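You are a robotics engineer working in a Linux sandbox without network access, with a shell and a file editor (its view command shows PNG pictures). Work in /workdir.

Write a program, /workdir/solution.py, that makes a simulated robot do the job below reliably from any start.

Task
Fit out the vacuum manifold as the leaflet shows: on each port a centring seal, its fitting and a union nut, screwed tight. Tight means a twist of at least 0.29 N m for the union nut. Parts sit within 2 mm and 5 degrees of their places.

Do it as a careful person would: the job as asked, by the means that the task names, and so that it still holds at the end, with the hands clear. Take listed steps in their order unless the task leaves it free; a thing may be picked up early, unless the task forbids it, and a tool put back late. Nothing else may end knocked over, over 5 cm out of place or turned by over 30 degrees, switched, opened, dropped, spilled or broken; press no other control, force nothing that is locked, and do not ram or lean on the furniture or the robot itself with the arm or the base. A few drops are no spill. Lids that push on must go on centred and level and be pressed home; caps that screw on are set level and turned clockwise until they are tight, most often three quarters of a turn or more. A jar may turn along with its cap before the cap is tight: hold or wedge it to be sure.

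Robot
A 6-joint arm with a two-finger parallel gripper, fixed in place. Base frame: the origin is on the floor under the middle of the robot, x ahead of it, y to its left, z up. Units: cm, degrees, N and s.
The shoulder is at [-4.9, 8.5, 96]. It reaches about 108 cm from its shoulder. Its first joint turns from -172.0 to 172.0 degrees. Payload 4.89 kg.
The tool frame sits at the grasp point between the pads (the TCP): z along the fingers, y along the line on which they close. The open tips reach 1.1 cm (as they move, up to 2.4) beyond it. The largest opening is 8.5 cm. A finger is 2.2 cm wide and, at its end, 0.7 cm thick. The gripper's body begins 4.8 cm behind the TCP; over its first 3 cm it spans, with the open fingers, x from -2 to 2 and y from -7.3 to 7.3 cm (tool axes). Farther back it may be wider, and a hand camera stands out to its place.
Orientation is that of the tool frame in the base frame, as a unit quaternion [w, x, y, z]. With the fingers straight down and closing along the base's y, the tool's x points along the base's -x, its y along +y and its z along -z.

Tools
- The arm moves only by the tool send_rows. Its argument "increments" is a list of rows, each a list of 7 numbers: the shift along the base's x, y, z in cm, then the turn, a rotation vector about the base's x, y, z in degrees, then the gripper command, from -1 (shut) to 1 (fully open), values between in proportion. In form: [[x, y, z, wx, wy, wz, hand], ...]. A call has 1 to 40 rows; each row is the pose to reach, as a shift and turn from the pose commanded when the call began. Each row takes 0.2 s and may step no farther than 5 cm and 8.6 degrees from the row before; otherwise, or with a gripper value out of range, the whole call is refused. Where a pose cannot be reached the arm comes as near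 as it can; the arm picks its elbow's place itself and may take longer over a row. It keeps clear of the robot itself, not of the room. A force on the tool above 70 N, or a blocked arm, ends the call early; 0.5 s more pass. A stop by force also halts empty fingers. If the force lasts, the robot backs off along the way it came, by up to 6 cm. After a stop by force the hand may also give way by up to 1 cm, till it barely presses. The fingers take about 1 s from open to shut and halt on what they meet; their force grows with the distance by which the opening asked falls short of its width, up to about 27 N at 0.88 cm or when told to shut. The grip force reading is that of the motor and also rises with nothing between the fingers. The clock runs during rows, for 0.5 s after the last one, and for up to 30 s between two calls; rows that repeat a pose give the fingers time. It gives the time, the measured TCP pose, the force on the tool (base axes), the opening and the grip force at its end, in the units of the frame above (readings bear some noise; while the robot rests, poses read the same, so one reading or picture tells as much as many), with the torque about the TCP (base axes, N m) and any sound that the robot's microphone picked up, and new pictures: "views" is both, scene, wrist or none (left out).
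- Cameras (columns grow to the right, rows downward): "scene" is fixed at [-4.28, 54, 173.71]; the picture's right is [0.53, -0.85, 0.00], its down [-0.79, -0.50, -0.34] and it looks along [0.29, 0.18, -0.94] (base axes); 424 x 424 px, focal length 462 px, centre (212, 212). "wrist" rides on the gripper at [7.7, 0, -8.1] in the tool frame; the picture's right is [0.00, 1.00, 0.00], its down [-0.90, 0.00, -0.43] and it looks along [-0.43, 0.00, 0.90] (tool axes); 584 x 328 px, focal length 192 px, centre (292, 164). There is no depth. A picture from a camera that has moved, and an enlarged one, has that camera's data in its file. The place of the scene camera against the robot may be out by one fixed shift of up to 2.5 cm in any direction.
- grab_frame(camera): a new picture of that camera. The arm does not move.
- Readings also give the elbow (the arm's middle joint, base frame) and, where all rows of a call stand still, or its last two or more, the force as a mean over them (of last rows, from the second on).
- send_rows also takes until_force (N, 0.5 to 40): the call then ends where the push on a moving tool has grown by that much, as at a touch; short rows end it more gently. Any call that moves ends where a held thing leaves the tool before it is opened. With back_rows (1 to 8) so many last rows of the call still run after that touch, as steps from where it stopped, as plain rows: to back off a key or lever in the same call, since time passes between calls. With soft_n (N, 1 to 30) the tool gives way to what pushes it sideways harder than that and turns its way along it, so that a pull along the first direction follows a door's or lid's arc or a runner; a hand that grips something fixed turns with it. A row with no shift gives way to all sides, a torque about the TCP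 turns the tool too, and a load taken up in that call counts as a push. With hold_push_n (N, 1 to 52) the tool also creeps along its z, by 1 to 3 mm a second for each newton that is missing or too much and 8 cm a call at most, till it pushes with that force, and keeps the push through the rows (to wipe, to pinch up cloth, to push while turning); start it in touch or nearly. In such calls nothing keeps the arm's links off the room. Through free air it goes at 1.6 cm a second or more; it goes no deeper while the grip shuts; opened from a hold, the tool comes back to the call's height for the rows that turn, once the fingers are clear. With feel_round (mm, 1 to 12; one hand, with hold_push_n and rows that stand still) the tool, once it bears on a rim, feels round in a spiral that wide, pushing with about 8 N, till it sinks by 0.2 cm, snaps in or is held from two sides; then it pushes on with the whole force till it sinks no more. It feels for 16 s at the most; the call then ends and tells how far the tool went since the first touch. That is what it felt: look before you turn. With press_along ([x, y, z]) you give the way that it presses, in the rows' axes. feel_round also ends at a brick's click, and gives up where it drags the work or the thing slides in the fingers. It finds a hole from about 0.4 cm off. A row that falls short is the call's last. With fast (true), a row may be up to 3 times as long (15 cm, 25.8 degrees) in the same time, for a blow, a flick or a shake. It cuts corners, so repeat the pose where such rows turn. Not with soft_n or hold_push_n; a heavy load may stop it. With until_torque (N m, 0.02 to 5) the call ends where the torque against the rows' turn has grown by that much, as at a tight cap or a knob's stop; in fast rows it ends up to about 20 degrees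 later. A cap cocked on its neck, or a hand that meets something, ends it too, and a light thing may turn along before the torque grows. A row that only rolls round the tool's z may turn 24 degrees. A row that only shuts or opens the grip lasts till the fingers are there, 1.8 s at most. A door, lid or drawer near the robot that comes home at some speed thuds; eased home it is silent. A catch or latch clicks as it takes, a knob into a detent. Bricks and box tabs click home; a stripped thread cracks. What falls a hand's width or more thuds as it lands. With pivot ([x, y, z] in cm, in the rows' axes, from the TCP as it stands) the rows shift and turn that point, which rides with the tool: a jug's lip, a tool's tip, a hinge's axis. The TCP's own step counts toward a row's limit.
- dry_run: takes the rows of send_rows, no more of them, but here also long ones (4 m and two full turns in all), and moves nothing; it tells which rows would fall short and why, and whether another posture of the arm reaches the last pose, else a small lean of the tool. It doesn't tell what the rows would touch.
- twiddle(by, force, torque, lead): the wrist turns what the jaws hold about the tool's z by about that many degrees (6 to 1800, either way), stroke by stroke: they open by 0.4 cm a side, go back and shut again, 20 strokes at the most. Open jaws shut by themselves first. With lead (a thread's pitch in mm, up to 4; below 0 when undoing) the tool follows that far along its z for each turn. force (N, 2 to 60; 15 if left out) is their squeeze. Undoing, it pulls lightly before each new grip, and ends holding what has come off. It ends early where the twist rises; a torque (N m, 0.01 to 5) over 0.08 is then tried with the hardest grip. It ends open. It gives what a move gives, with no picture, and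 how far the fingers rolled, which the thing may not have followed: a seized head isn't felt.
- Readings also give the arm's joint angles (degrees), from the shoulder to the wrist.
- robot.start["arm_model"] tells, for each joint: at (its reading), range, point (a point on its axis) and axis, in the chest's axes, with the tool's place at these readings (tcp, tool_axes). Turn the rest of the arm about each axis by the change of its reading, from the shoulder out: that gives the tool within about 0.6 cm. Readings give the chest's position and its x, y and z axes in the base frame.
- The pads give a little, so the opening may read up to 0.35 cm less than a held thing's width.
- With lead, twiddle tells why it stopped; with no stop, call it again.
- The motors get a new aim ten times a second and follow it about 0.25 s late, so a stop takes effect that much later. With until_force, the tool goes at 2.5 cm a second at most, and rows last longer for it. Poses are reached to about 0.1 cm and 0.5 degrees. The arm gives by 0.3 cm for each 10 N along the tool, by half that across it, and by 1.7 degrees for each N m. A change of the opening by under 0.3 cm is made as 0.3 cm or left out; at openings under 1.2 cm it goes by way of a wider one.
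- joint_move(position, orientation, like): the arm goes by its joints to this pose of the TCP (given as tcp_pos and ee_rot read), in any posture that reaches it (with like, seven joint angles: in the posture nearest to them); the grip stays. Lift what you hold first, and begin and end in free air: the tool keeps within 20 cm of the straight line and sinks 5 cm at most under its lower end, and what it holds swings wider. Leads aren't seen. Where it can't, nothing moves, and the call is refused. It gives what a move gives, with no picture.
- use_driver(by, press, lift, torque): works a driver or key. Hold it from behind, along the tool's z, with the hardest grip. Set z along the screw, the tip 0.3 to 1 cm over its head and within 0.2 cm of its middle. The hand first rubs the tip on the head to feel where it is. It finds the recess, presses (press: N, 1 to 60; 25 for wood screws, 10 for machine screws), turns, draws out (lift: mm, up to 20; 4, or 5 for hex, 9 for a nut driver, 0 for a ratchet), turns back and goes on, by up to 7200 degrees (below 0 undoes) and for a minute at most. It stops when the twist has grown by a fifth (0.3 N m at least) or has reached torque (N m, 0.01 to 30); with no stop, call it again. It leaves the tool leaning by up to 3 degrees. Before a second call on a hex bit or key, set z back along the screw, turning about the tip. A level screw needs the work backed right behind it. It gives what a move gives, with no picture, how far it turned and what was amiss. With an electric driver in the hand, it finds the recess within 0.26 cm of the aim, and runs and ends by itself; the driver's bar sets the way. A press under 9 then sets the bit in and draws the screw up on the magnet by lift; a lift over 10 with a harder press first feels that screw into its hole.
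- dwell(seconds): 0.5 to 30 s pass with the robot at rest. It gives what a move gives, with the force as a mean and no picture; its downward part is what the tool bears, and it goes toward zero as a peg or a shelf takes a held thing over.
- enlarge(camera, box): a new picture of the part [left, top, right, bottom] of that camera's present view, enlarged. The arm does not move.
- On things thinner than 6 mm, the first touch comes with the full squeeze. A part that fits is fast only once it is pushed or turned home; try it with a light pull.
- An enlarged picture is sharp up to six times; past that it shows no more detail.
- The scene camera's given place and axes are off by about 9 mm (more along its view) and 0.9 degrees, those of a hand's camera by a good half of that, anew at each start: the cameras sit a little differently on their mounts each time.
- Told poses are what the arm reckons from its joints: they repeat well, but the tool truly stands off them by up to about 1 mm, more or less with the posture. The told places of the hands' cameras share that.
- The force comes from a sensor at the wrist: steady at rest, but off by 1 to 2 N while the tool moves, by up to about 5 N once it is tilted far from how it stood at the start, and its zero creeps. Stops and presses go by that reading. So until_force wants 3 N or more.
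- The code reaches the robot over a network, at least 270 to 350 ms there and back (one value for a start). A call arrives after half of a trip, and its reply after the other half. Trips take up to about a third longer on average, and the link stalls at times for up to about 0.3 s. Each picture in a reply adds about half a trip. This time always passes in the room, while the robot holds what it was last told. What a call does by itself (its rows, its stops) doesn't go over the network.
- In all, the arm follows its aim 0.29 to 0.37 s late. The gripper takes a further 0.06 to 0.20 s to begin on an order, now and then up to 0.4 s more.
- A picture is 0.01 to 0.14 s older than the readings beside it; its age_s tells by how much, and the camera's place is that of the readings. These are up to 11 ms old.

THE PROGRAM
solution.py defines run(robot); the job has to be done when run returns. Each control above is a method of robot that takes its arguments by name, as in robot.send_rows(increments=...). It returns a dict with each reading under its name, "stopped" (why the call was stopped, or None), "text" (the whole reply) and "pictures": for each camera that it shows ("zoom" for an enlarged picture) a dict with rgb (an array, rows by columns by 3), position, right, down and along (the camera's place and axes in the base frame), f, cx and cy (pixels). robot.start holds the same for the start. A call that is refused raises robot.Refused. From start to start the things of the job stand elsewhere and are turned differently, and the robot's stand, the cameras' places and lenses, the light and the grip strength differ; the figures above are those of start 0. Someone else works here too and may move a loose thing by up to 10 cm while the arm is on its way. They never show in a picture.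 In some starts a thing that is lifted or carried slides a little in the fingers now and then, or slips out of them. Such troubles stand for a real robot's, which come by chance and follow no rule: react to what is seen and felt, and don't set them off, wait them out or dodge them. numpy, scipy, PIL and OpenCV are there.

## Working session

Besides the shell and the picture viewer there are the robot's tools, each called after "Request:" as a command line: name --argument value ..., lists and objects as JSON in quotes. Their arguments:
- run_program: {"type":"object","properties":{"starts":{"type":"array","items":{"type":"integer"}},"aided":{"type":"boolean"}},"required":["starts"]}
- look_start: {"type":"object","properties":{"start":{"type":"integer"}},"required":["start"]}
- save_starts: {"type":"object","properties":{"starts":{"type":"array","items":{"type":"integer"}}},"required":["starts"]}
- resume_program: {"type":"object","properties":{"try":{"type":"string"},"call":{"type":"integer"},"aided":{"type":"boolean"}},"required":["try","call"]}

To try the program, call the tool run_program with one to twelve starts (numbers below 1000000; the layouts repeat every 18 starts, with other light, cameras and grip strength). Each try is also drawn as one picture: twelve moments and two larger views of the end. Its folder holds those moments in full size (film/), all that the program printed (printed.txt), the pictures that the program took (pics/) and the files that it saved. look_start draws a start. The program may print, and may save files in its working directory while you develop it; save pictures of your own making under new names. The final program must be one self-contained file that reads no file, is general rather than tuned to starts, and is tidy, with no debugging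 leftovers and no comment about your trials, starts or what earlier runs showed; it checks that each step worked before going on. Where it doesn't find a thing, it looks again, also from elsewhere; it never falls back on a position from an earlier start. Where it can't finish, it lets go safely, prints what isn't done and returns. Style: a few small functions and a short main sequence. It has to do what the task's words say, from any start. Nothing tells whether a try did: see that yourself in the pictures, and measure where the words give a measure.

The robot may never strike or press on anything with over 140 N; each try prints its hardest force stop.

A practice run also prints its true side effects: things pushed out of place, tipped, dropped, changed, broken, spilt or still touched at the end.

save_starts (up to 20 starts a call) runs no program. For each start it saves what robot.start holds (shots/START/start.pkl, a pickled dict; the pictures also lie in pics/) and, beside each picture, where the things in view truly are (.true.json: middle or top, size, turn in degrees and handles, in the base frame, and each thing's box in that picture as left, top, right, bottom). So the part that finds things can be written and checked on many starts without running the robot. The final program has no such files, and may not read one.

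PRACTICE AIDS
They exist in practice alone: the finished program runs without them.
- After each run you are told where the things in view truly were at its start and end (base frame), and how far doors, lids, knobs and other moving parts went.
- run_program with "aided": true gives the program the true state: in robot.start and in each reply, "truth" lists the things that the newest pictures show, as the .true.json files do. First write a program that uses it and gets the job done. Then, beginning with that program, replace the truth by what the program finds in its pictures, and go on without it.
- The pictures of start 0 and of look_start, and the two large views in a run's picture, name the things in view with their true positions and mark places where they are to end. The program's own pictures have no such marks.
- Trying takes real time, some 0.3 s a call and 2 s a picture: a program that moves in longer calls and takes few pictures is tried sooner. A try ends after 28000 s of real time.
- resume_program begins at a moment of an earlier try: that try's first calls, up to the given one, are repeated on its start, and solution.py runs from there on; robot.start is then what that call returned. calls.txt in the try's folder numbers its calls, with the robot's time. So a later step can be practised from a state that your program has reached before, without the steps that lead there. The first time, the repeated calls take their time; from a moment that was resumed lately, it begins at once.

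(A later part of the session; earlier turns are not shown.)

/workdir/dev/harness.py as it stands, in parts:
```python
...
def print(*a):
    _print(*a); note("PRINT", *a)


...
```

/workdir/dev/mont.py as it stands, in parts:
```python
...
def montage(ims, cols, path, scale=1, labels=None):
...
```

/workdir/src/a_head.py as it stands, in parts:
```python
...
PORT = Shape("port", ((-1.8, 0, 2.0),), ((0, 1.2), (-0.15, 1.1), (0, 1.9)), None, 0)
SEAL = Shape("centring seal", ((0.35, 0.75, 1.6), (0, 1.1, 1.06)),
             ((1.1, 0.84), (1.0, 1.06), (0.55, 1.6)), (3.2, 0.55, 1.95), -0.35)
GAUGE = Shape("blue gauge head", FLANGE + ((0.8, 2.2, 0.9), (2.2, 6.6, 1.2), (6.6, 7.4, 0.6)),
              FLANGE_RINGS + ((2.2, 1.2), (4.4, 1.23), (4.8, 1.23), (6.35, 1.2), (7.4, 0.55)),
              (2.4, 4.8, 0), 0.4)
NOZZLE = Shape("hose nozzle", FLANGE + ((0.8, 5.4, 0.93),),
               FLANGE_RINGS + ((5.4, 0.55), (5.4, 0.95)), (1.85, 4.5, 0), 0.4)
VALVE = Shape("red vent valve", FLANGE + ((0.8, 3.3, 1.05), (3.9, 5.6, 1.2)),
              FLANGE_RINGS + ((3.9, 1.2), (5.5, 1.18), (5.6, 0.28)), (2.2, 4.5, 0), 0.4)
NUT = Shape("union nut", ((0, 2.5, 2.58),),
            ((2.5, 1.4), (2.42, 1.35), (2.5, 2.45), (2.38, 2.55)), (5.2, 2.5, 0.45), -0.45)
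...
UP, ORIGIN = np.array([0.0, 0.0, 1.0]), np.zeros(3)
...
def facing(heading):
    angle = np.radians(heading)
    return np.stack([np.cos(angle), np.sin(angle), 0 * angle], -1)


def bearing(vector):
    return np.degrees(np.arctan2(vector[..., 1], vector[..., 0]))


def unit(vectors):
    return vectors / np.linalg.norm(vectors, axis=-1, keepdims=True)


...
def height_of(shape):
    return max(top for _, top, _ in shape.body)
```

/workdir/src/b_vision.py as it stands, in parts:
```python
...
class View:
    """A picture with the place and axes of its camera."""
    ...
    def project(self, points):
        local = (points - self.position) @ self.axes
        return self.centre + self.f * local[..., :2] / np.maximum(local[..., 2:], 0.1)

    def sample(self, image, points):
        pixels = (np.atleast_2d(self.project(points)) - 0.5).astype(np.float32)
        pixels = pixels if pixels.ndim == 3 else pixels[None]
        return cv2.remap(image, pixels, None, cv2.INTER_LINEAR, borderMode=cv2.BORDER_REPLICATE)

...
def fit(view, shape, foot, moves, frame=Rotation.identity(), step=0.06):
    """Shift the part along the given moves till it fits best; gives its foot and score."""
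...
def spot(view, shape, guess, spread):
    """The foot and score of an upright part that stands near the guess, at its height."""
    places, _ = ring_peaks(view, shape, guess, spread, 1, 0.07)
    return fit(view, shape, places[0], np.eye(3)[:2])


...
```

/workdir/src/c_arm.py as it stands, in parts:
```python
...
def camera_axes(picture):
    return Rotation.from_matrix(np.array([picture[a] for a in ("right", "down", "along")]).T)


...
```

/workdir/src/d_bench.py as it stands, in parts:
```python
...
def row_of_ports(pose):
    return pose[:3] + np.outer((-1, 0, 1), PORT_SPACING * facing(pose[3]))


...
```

```bash
cd /workdir; cat src/e_job.py dev/harness.py dev/aided.py dev/build.sh; nproc; free -g
```

```text
# ---------------------------------------------------------------- the job

def best_grip(bench, shape, tilts):
    """The loose part of this shape, and the stance, that leave the hand the most room."""
    balls, options = hand_balls(shape.pinch[0] + FINGER_GAP), []
    for part, tilt in itertools.product(bench.loose, tilts):
        if part.shape is shape:
            aside = np.arange(-170, 171, 10)
            stances = lattice(bearing(part.foot) + aside, [tilt])
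            places = part.foot - posture(stances).apply(grasp_of(shape, tilt))
            room = clearance(places, stances, balls, bench.columns(but=part))
            merit = np.minimum(room, 2) - 0.003 * np.abs(aside) - 0.02 * abs(tilt)
            fine = reachable(places, stances) & reachable(places + 14 * UP, stances)
            options += zip(merit[fine], itertools.repeat(part), stances[fine])
    if not options:
        raise Mishap(f"no {shape.name} is to be seen within reach")
    return max(options, key=lambda option: option[0])[1:]


def holding(arm, shape):
    return abs(arm.state["gripper_width"] - shape.pinch[0]) < 0.45


def fetch(arm, bench, shape, tilts):
    """Take a part of this shape from the bench; gives the tilt that it is held with."""
    part, stance = best_grip(bench, shape, tilts)
    grasp = grasp_of(shape, stance[1])
    arm.grip(shape.pinch[0] + FINGER_GAP)
    travel(arm, bench, part.foot + (height_of(shape) + 2) * UP, stance, grasp)
    foot = confirm(arm, part)
    if not arm.move(foot, stance, grasp, step=0.5, until_force=5):
        raise Mishap(f"the hand met something on its way to the {shape.name}")
    arm.grip(0)
    if not holding(arm, shape):
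        raise Mishap(f"the fingers missed the {shape.name}")
    bench.loose = [other for other in bench.loose if other is not part]
    return stance[1]


def set_on(arm, bench, shape, port, heading, tilt):
    """Lower the held part onto the port till it sits; gives its grasp and tilt."""
    seat, grasp = port + shape.seat * UP, grasp_of(shape, tilt)
    tops = [part.foot[2] + height_of(part.shape) for part in bench.fitted if apart(part.foot, port) < 1]
    above = np.r_[port[:2], max(tops, default=port[2]) + 1.2]
    travel(arm, bench, above, (heading, tilt), grasp)
    for nudge in ((0, 0, 0), (0, 0, 0), *0.12 * facing(np.arange(0, 360, 90))):
        grasp, tilt = held_pose(arm, shape, grasp, tilt)
        stance = (heading, tilt)
        arm.move(above + nudge, stance, grasp)
        if arm.move(seat + nudge + 1.1 * UP, stance, grasp, step=0.4, until_force=4):
            arm.move(seat + nudge - 0.4 * UP, stance, grasp, step=0.1, until_force=4)
        if not holding(arm, shape):
            raise Mishap(f"the {shape.name} slipped out of the fingers")
        note("gap", shape.name, arm.place(grasp) - seat, arm.state["wrist_force"])
        if arm.place(grasp)[2] < seat[2] + 0.28:
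            return grasp, tilt
        arm.move(above, stance, grasp)
    raise Mishap(f"the {shape.name} does not go onto its port")


def let_go(arm, shape):
    arm.grip(shape.pinch[0] + FINGER_GAP)
    arm.move(arm.place() + (height_of(shape) + 2) * UP, arm.stance())


def stroke_range(bench, port, tilt):
    """The first and last heading of the longest free clockwise turn of a nut on the port."""
    stances = lattice(bench.heading + np.arange(60, -181, -10), [tilt])
    places = port + (NUT.seat - THREAD_LENGTH) * UP - posture(stances).apply(grasp_of(NUT, tilt))
    columns = bench.columns()
    room = clearance(places, stances, hand_balls(NUT.pinch[0] + FINGER_GAP),
                     columns[apart(columns[:, :3], port) > 4])
    free = (room > 0.8) & reachable(places, stances) & reachable(places + 12 * UP, stances)
    runs = [list(run) for fine, run in itertools.groupby(range(len(free)), free.__getitem__) if fine]
    longest = max(runs, key=len, default=[])
    if len(longest) < 5:
        raise Failure("there is no room to turn the nut")
    return stances[longest[0], 0], stances[longest[-1], 0]


def twist_on(arm, axis):
    """The torque that the wrist reads about the upright through the given point."""
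    lever = (arm.place() - axis) / 100
    return arm.state["moment"][2] + np.cross(lever, arm.state["wrist_force"])[2]


def wrench(arm, foot, heading, tilt, grasp, idle):
    """Turn on in small steps; tells whether the nut stands up to the twist that is needed."""
    twists = []
    for now in heading - 1.5 * np.arange(16):
        arm.move(foot, (now - 1.5, tilt), grasp, start=(foot, (now, tilt)))
        twists.append(twist_on(arm, foot) - idle)
        if twists[-1] > TWIST_AIMED or sum(twist > TWIST_NEEDED for twist in twists) >= 3:
            note("twists", np.array(twists))
            return True
    note("twists", np.array(twists))
    return False


def screw_down(arm, port, first, last, grasp, tilt):
    """Turn the held nut clockwise, stroke by stroke, till it is tight."""
    whole, turned, stiff = 360 * THREAD_LENGTH / PITCH, 0, False

    def foot(angle):
        return port + (NUT.seat - min(angle, whole) * PITCH / 360) * UP

    while turned < whole + 500:
        if stiff and wrench(arm, foot(turned), first, tilt, grasp, idle):
            return
        quick = np.clip(whole - 25 - turned, 0, first - last)
        now, stiff = arm.stance()[0] if stiff else first, False
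        for end, turn in ((first - quick, 7.5), (last, 1.0)):
            if now - end > 1 and not stiff:
                start = foot(turned + first - now), (now, tilt)
                stiff = not arm.move(foot(turned + first - end), (end, tilt), grasp, turn=turn,
                                     start=start, until_torque=0.25)
                now = end
        turned += first - arm.stance()[0]
        note("stroke", turned, stiff, arm.state["moment"], arm.state["wrist_force"], arm.state["gripper_width"])
        arm.grip(NUT.pinch[0] + FINGER_GAP)
        grasp = grasp_of(NUT, tilt)
        arm.move(foot(turned), (first, tilt), grasp)
        arm.move(foot(turned), (first, tilt), grasp)
        idle = twist_on(arm, port)
        arm.grip(0)
        if not holding(arm, NUT):
            raise Mishap("the nut is not on its port")
    raise Failure("the nut does not get tight")


def mount(arm, bench, shape, port, tilts):
    """Fetch one part and put it on the port for good."""
    tilt = fetch(arm, bench, shape, tilts)
    if shape is NUT:
        first, last = stroke_range(bench, port, tilt)
        note("range", first, last, tilt)
        screw_down(arm, port, first, last, *set_on(arm, bench, shape, port, first, tilt))
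    else:
        set_on(arm, bench, shape, port, bench.heading, tilt)
    let_go(arm, shape)
    part = Part(shape, port + (shape.seat - THREAD_LENGTH * (shape is NUT)) * UP)
    inspect(arm, part)
    bench.fitted.append(part)


def install(arm, bench, shape, port):
    tilts = (0,) if shape is SEAL else (0, LEAN)
    if shape is NUT and apart(port, bench.ports[0]) < 1:
        tilts = (LEAN,)
    for _ in range(5):
        try:
            return mount(arm, bench, shape, port, tilts)
        except Mishap as mishap:
            print(f"Trying again: {mishap}.")
            let_go(arm, shape)
            survey(arm, bench)
    raise Failure(f"the {shape.name} could not be fitted")


def run(robot):
    arm = Arm(robot)
    try:
        bench = study_bench(arm)
        for shapes in ((SEAL,) * 3, FITTINGS, (NUT,) * 3):
            for shape, port in zip(shapes, bench.ports):
                install(arm, bench, shape, port)
        print("The manifold is fitted out.")
    except (Failure, Mishap) as failure:
        print(f"Not done: {failure}.")
    arm.move(np.r_[arm.place()[:2], BENCH_GUESS + 34], arm.stance())


# ================================================================ development harness
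import pickle as _pk, traceback as _tb, inspect as _insp
np.set_printoptions(precision=2, suppress=True, linewidth=200)
LOG, TRUTH, _ARM = [], {}, []
_NAMES = {s.name: s for s in (SEAL, GAUGE, NOZZLE, VALVE, NUT)}


def note(*a):
    with open("notes.txt", "a") as f:
        _print(f"[{_ARM[0].state['t']:.0f} c{_ARM[0].robot.calls}]", *[np.round(x, 2) if isinstance(x, (float, np.floating)) else x for x in a], file=f)


_print = print
def print(*a):
    _print(*a); note("PRINT", *a)


class _Spy:
    def __init__(s, robot):
        s.r, s.start, s.Refused, s.calls, s.truth = robot, robot.start, robot.Refused, 0, robot.start.get("truth", [])
        s.trace = []
    def __getattr__(s, name):
        def call(**kw):
            r = getattr(s.r, name)(**kw); s.calls += 1
            s.truth = r.get("truth", s.truth)
            s.trace.append((s.calls, name, r.get("t"), r.get("tcp_pos"), r.get("ee_rot"), r.get("gripper_width"), r.get("stopped"), r.get("sound"), r.get("truth")))
            if r.get("sound"): note("SOUND", r["sound"])
            if r.get("stopped") and "asked" not in r["stopped"]: note("STOP", r["stopped"])
            return r
        return call


def true_foot(t):
    return np.array([*t["centre"][:2], t["foot_top_z"][0]])


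def nearest_truth(arm, shape, point):
    T = [t for t in arm.robot.truth if t["name"] == shape.name]
    return min(T, key=lambda t: np.linalg.norm(true_foot(t) - point), default=None)


_snap = Arm.snap
def _snap_logged(self, point=None, half=None):
    picture, tcp = _snap(self, point, half)
    tag = [f.function for f in _insp.stack(0)[1:4] if f.function not in ("look", "<listcomp>")][0]
    LOG.append(dict(picture=dict(picture), tcp=tcp, tag=tag, point=point, half=half, camera=self.camera.copy(), truth=self.robot.truth,
                    state={k: v for k, v in self.state.items() if k not in ("pictures", "text", "truth")}, call=self.robot.calls, extra=dict(EXTRA)))
    return picture, tcp
Arm.snap = _snap_logged
EXTRA = {}

_init = Arm.__init__
def _init_logged(self, robot):
    _ARM.append(self); _init(self, robot)
Arm.__init__ = _init_logged

_study = study_bench
def study_bench(arm):
    bench = _study(arm); EXTRA["ports"] = bench.ports; EXTRA["fixed"] = np.array(bench.fixed)
    note("ports", bench.ports[1], bench.heading, "camera", arm.camera[:3], np.degrees(arm.camera[3:]))
    return bench

_best = best_grip
def best_grip(bench, shape, tilts):
    part, stance = _best(bench, shape, tilts)
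    room = clearance((part.foot - posture(stance).apply(grasp_of(shape, stance[1])))[None], stance[None], hand_balls(shape.pinch[0] + FINGER_GAP), bench.columns(but=part))
    note("grip", shape.name, part.foot, stance, "room", room)
    return part, stance

_run = run
def run(robot):
    spy = _Spy(robot)
    try:
        _run(spy)
    except Exception:
        _tb.print_exc(); print(_tb.format_exc())
    finally:
        _pk.dump(dict(log=LOG, trace=spy.trace, extra=EXTRA), open("log.pkl", "wb"))


def survey(arm, bench):
    parts = []
    arm.grip(FULL_OPENING)
    for right, back in ((0, -16), (-28, -16), (-28, 8), (0, 8), (28, 8), (28, -16)):
        centre = bench.place(right, back)
        stance = np.array([bench.heading, 0])
        point = centre + 26 * UP + 2 * facing(bench.heading)
        while not reachable(point, stance):
            point = point - facing(bearing(point))
        travel(arm, bench, point, stance)
        EXTRA["bench"] = bench.ports
        arm.look(centre, 15)
        for t in arm.robot.truth:
            foot = true_foot(t)
            if t["name"] in _NAMES and apart(foot, bench.ports).min() > 1.5 and all(apart(foot, p.foot) > 1 for p in parts) and np.abs(foot - centre)[:2].max() < 20:
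                if t["tilt"] > 5: note("TILTED", t); continue
                parts.append(Part(_NAMES[t["name"]], foot))
                zoom_on(arm, foot + height_of(parts[-1].shape) / 2 * UP)
    bench.loose = parts
    note("survey", len(parts))


def zoom_on(arm, point):
    arm.look(point, 5)


def confirm(arm, part):
    view = arm.look(part.foot + height_of(part.shape) / 2 * UP, 5)
    foot, score = spot(view, part.shape, part.foot, 1.0)
    t = nearest_truth(arm, part.shape, part.foot)
    note("confirm", part.shape.name, "seen-true", None if t is None else foot - true_foot(t), score)
    if t is None or apart(true_foot(t), part.foot) > 1:
        raise Mishap(f"the {part.shape.name} was moved")
    return true_foot(t)


def held_pose(arm, shape, grasp, tilt):
    view = arm.look(arm.place(grasp) + height_of(shape) / 2 * UP, 4.5)
    t = nearest_truth(arm, shape, arm.place(grasp))
    if t is None or not holding(arm, shape):
        raise Mishap("lost")
    foot, score = fit(view, shape, arm.place(grasp), np.eye(3))
    note("held", shape.name, "true-exp", true_foot(t) - arm.place(grasp), "tilt", t["tilt"], "seen-exp", foot - arm.place(grasp), score)
    if np.linalg.norm(true_foot(t) - arm.place(grasp)) > 0.2:
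        grasp = arm.rotation().inv().apply(true_foot(t) - arm.place())
    return grasp, tilt


def inspect(arm, part):
    view = arm.look(part.foot + height_of(part.shape) / 2 * UP, 4.5)
    t = nearest_truth(arm, part.shape, part.foot)
    foot, score = fit(view, part.shape, part.foot, np.eye(3))
    note("inspect", part.shape.name, "true-exp", true_foot(t) - part.foot, "tilt", t["tilt"], "seen-exp", foot - part.foot, score)
    if np.linalg.norm(true_foot(t) - part.foot) > 0.3 or t["tilt"] > 4:
        raise Failure("bad seat")
#!/bin/bash
# usage: build.sh [extra dev files]
cd /workdir; cat src/*.py "$@" > solution.py; python -c "import ast;ast.parse(open('solution.py').read())" && wc -l solution.py
2
               total        used        free      shared  buff/cache   available
Mem:               3           0           3           0           0           3
Swap:              0           0           0
```

```bash
cd /workdir; ls runs/012_start0 runs/012_start0/film; cat dev/mont.py; python - <<'E'
import pickle
d=pickle.load(open('runs/012_start0/log.pkl','rb'))
from collections import Counter
print(Counter(l['tag'] for l in d['log']))
l=[l for l in d['log'] if l['tag']=='survey'][0]
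for t in l['truth']: print(t)
print(l['picture']['rgb'].shape, l['picture']['f'])
E
du -sh runs; df -h /workdir | tail -1
```

```text
runs/012_start0:
calls.txt
film
film.png
log.pkl
notes.txt
pics
printed.txt
solution.py

runs/012_start0/film:
00_0s.png
01_20s.png
02_34s.png
03_53s.png
04_71s.png
05_88s.png
06_100s.png
07_122s.png
08_144s.png
09_173s.png
10_194s.png
11_215s.png
import sys, pickle, cv2, numpy as np
def montage(ims, cols, path, scale=1, labels=None):
    h=max(i.shape[0] for i in ims); w=max(i.shape[1] for i in ims)
    rows=(len(ims)+cols-1)//cols
    W=np.zeros((rows*h,cols*w,3),np.uint8)
    for k,i in enumerate(ims):
        if i.ndim==2: i=np.dstack([i]*3)
        i=np.ascontiguousarray(np.clip(i,0,255).astype(np.uint8))
        if labels: cv2.putText(i,str(labels[k]),(3,14),0,0.45,(255,255,0),1)
        W[(k//cols)*h:(k//cols)*h+i.shape[0],(k%cols)*w:(k%cols)*w+i.shape[1]]=i
    if scale!=1: W=cv2.resize(W,None,fx=scale,fy=scale,interpolation=cv2.INTER_AREA if scale<1 else cv2.INTER_CUBIC)
    cv2.imwrite(path,W[:,:,::-1])
Counter({'calibrate': 15, 'zoom_on': 9, 'survey': 6, 'confirm': 5, 'held_pose': 5, 'inspect': 5, 'find_ports': 1, 'study_bench': 1})
{'name': 'centring seal', 'centre': [10.3, 62.6, 75.7], 'size': [3.2, 3.2, 1.1], 'yaw': 35.0, 'tilt': 0, 'foot_top_z': [75.2, 76.3]}
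{'name': 'blue gauge head', 'centre': [-12.7, 82.2, 77.7], 'size': [3.6, 3.6, 7.4], 'yaw': -108.0, 'tilt': 0, 'foot_top_z': [74.0, 81.4]}
{'name': 'centring seal', 'centre': [15.6, 66.3, 75.7], 'size': [3.2, 3.2, 1.1], 'yaw': 35.0, 'tilt': 0, 'foot_top_z': [75.2, 76.3]}
{'name': 'hose nozzle', 'centre': [18.5, 91.6, 76.7], 'size': [3.6, 3.6, 5.4], 'yaw': 13.0, 'tilt': 0, 'foot_top_z': [74.0, 79.4]}
{'name': 'centring seal', 'centre': [21.0, 70.0, 75.7], 'size': [3.2, 3.2, 1.1], 'yaw': 35.0, 'tilt': 0, 'foot_top_z': [75.2, 76.3]}
{'name': 'red vent valve', 'centre': [-9.0, 88.4, 76.8], 'size': [3.6, 3.6, 5.6], 'yaw': -76.0, 'tilt': 0, 'foot_top_z': [74.0, 79.6]}
{'name': 'union nut', 'centre': [33.0, 74.4, 75.2], 'size': [5.2, 5.2, 2.5], 'yaw': 49.0, 'tilt': 0, 'foot_top_z': [74.0, 76.5]}
{'name': 'union nut', 'centre': [35.1, 87.1, 75.2], 'size': [5.2, 5.2, 2.5], 'yaw': -67.0, 'tilt': 0, 'foot_top_z': [74.0, 76.5]}
{'name': 'union nut', 'centre': [31.9, 63.5, 75.2], 'size': [5.2, 5.2, 2.5], 'yaw': 13.0, 'tilt': 0, 'foot_top_z': [74.0, 76.5]}
{'name': 'seal rest', 'centre': [15.6, 66.3, 74.6], 'size': [19.0, 2.0, 1.2], 'yaw': 35.0, 'tilt': 0, 'foot_top_z': [74.0, 75.2]}
{'name': 'leaflet', 'centre': [17.0, 108.4, 87.3], 'size': [42.0, 19.3, 26.5], 'yaw': 8.0, 'tilt': 0, 'foot_top_z': [74.0, 100.5]}
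(328, 584, 3) 363.5
895M	runs
/dev/vda        252G  2.3G   79G   3% /
```

View /workdir/start0/pics/000_scene.png

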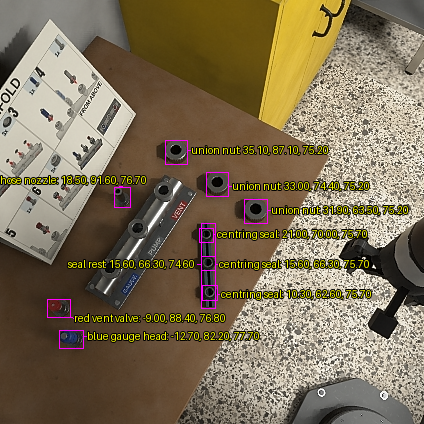

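```bash
cd /workdir; mkdir -p /tmp/v; python - <<'E'
import pickle,sys
sys.path.insert(0,'dev')
from mont import montage
d=pickle.load(open('runs/012_start0/log.pkl','rb'))
montage([l['picture']['rgb'] for l in d['log'] if l['tag']=='survey'],3,'/tmp/v/a.png')
montage([l['picture']['rgb'] for l in d['log'] if l['tag'] in('zoom_on',)],3,'/tmp/v/b.png',0.8)
E
```

```text
(no output)
```

View /tmp/v/a.png

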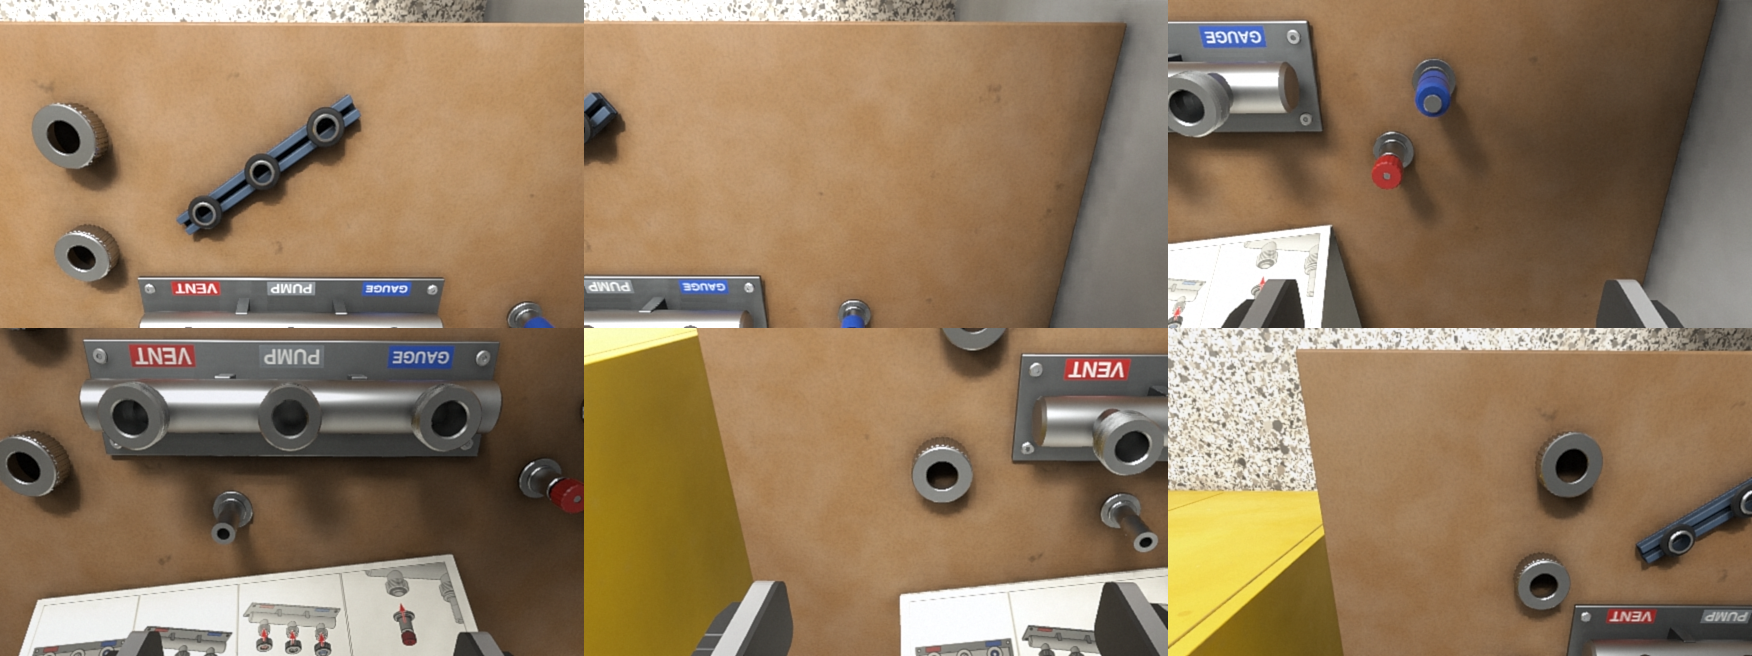

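View /tmp/v/b.png

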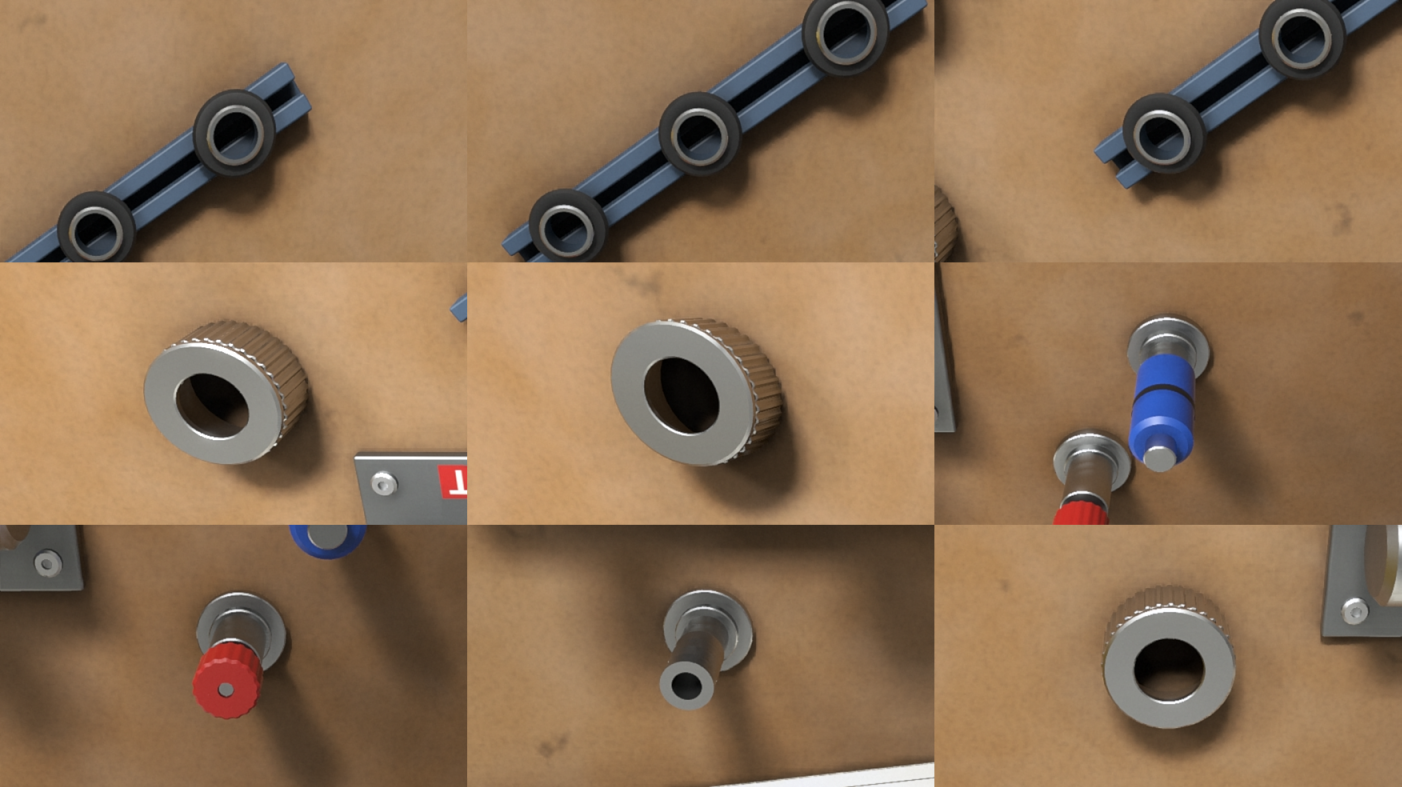

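```bash
cd /workdir; cp -r src dev/src_v1; cat > dev/data.py <<'E'
"""labelled pictures from the aided logs, camera recalibrated with the port height fixed"""
import pickle,glob,sys,numpy as np
sys.path.insert(0,'/workdir/dev')
G={}
exec(''.join(open(f).read() for f in sorted(glob.glob('/workdir/dev/src_v1/*.py'))),G); globals().update(G)
def mkview(l,cam):
    ax=camera_axes(l['picture']); return View(l['picture'],l['tcp']+ax.apply(cam[:3]),ax*Rotation.from_rotvec(cam[3:]))
out=[]
for run in ['011_start12']+[r.split('/')[-1] for r in sorted(glob.glob('/workdir/runs/012_*'))]:
    d=pickle.load(open(f'/workdir/runs/{run}/log.pkl','rb')); L=d['log']; ports=d['extra']['ports']; cam=L[-1]['camera']
    C=[l for l in L if l['tag']=='calibrate']; rays=[]
    for k,l in enumerate(C):
        v=mkview(l,cam); p,_=spot(v,PORT,ports[k%3],0.5); p,_=fit(v,PORT,p,np.vstack([np.eye(3)[:2],4*unit(p-v.position)]))
        rays.append(unit((p-v.position)@v.axes))
    def misses(u):
        pl=row_of_ports(np.r_[u[6:8],82.8,u[8]]); t=Rotation.from_rotvec(u[3:6])
        return np.cross([camera_axes(l['picture']).inv().apply(pl[k%3]-l['tcp'])-u[:3] for k,l in enumerate(C)],t.apply(rays)).ravel()
    u=least_squares(misses,np.r_[cam,ports[1,:2],bearing(ports[2]-ports[0])],loss='soft_l1',f_scale=0.03).x
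    print(run,np.round(ports[1,2],2),np.round(u[:3]-cam[:3],2),np.round(np.degrees(u[3:6]-cam[3:]),2),np.median(np.abs(misses(u))).round(3))
    P=row_of_ports(np.r_[u[6:8],82.8,u[8]])
    for l in L:
        if l['tag'] in('calibrate','find_ports'): continue
        l=dict(l); l['camera']=u[:6]; l['run']=run; l['ports']=P; l['picture']={k:v for k,v in l['picture'].items()}; l.pop('extra'); out.append(l)
pickle.dump(out,open('/workdir/dev/data.pkl','wb'))
E
python dev/data.py; ls -la dev/data.pkl
```

```text
011_start12 82.75 [ 0.01  0.04 -0.05] [ 0.02 -0.02  0.03] 0.006
012_start0 82.93 [ 0.02 -0.08  0.11] [-0.05 -0.05  0.09] 0.007
012_start1 82.78 [-0.    0.01 -0.01] [ 0.01  0.   -0.01] 0.006
012_start10 82.81 [-0.   -0.01  0.01] [-0.    0.01 -0.02] 0.003
012_start11 82.83 [ 0.   -0.02  0.02] [-0.01  0.    0.02] 0.005
012_start13 82.89 [ 0.   -0.05  0.09] [-0.02 -0.01  0.02] 0.004
012_start16 82.83 [ 0.01 -0.02  0.02] [-0.01 -0.02  0.03] 0.003
012_start17 82.96 [-0.02 -0.1   0.15] [-0.04  0.05 -0.08] 0.004
012_start2 82.74 [ 0.    0.04 -0.05] [ 0.03 -0.    0.01] 0.004
012_start6 82.85 [ 0.   -0.03  0.05] [-0.02 -0.01  0.01] 0.007
012_start9 82.89 [ 0.   -0.06  0.08] [-0.04 -0.01  0.03] 0.009
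-rw-r--r-- 1 agent agent 331387918 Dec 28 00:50 dev/data.pkl
```

```bash
cd /workdir; cat > dev/spec.py <<'E'
import pickle,glob,sys,numpy as np
sys.path.insert(0,'/workdir/dev')
from mont import montage
G={}
exec(''.join(open(f).read() for f in sorted(glob.glob('/workdir/dev/src_v1/*.py'))),G); globals().update(G)
def mkview(l):
    cam=l['camera']; ax=camera_axes(l['picture']); return View(l['picture'],l['tcp']+ax.apply(cam[:3]),ax*Rotation.from_rotvec(cam[3:]))
D=pickle.load(open('dev/data.pkl','rb'))
N={s.name:s for s in (SEAL,GAUGE,NOZZLE,VALVE,NUT)}
ims=[]
out=facing(np.arange(0,360,7.5)); tan=np.cross(UP,out)
res={}
for S in N.values():
    zs=np.arange(-0.3,height_of(S)+0.4,0.04); rs=np.arange(0.15,2.8 if S is NUT else 2.0,0.02)
    acc=np.zeros((len(zs),len(rs))); cnt=acc.copy(); n=0
    for l in D:
        if l['tag'] not in('zoom_on','confirm'): continue
        T=[t for t in l['truth'] if t['name']==S.name and np.linalg.norm(np.array(t['centre'])-l['point'])<0.6 and t['tilt']<2]
        if not T: continue
        foot=np.array([*T[0]['centre'][:2],T[0]['foot_top_z'][0]]); v=mkview(l)
        foot,sc=fit(v,S,foot,np.eye(3)[:2]); n+=1
        if n>40: break
        P=(zs[:,None,None,None]*UP+rs[None,:,None,None]*out[None,None]).reshape(-1,48,3)+foot
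        al=unit(v.project(P+0.01*tan)-v.project(P))
        gx,gy=(v.sample(s,P) for s in v.slopes)
        ac=np.linalg.norm(gx*al[...,1:]-gy*al[...,:1],axis=2); st=np.linalg.norm(gx*al[...,:1]+gy*al[...,1:],axis=2)
        acc+=((ac-st)/(ac+st+2.5)).mean(1).reshape(acc.shape)
    acc/=min(n,40); res[S.name]=(zs,rs,acc)
    pk=(acc==cv2.dilate(acc,np.ones((7,5))))&(acc>0.05)
    print(S.name,n,[(round(zs[i],2),round(rs[j],2),round(acc[i,j],2)) for i,j in sorted(zip(*np.nonzero(pk)),key=lambda p:-acc[p])][:14])
    im=cv2.applyColorMap(np.clip(acc/acc.max()*255,0,255).astype(np.uint8),cv2.COLORMAP_INFERNO)[::-1,:,::-1]
    ims.append(cv2.resize(im,None,fx=2,fy=4,interpolation=cv2.INTER_CUBIC))
montage(ims,5,'/tmp/v/a.png')
pickle.dump(res,open('/tmp/v/spec.pkl','wb'))
E
python dev/spec.py | sed 's/np.float64//g'
```

```text
centring seal 41 [((1.1), (0.83), (0.53)), ((0.98), (1.07), (0.48)), ((0.54), (1.59), (0.25)), ((0.74), (1.49), (0.18)), ((0.14), (0.79), (0.14)), ((0.18), (1.45), (0.13)), ((0.34), (1.31), (0.12)), ((-0.02), (0.31), (0.1))]
blue gauge head 26 [((7.3), (0.61), (0.37)), ((0.34), (1.79), (0.24)), ((6.38), (1.21), (0.24)), ((6.58), (1.01), (0.16)), ((4.42), (1.25), (0.15)), ((0.9), (1.19), (0.15)), ((4.78), (1.25), (0.15)), ((0.86), (1.27), (0.14)), ((2.26), (1.21), (0.11)), ((7.1), (0.83), (0.08)), ((1.54), (1.47), (0.08)), ((5.5), (1.59), (0.08)), ((6.62), (0.61), (0.07))]
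hose nozzle 27 [((5.42), (0.53), (0.55)), ((5.42), (0.95), (0.25)), ((0.42), (1.81), (0.25)), ((0.86), (1.27), (0.16)), ((5.78), (0.71), (0.1)), ((1.42), (1.45), (0.09)), ((4.94), (0.77), (0.08)), ((2.58), (0.95), (0.08)), ((0.94), (0.91), (0.07)), ((4.66), (0.95), (0.06))]
red vent valve 26 [((5.58), (0.25), (0.33)), ((0.5), (1.79), (0.23)), ((5.54), (1.17), (0.16)), ((3.34), (1.03), (0.16)), ((3.66), (1.11), (0.15)), ((0.82), (1.21), (0.14)), ((4.1), (1.17), (0.13)), ((5.7), (1.07), (0.13)), ((1.78), (1.53), (0.06)), ((2.06), (1.59), (0.06)), ((2.38), (1.61), (0.05)), ((-0.3), (0.71), (0.05))]
union nut 41 [((2.42), (1.33), (0.52)), ((2.38), (2.55), (0.3)), ((2.5), (2.45), (0.25)), ((0.54), (1.83), (0.06)), ((0.42), (1.89), (0.06)), ((0.1), (2.05), (0.06)), ((1.14), (2.13), (0.06)), ((1.18), (1.47), (0.06)), ((1.34), (2.01), (0.06)), ((0.02), (2.61), (0.06)), ((1.62), (1.83), (0.05))]
```

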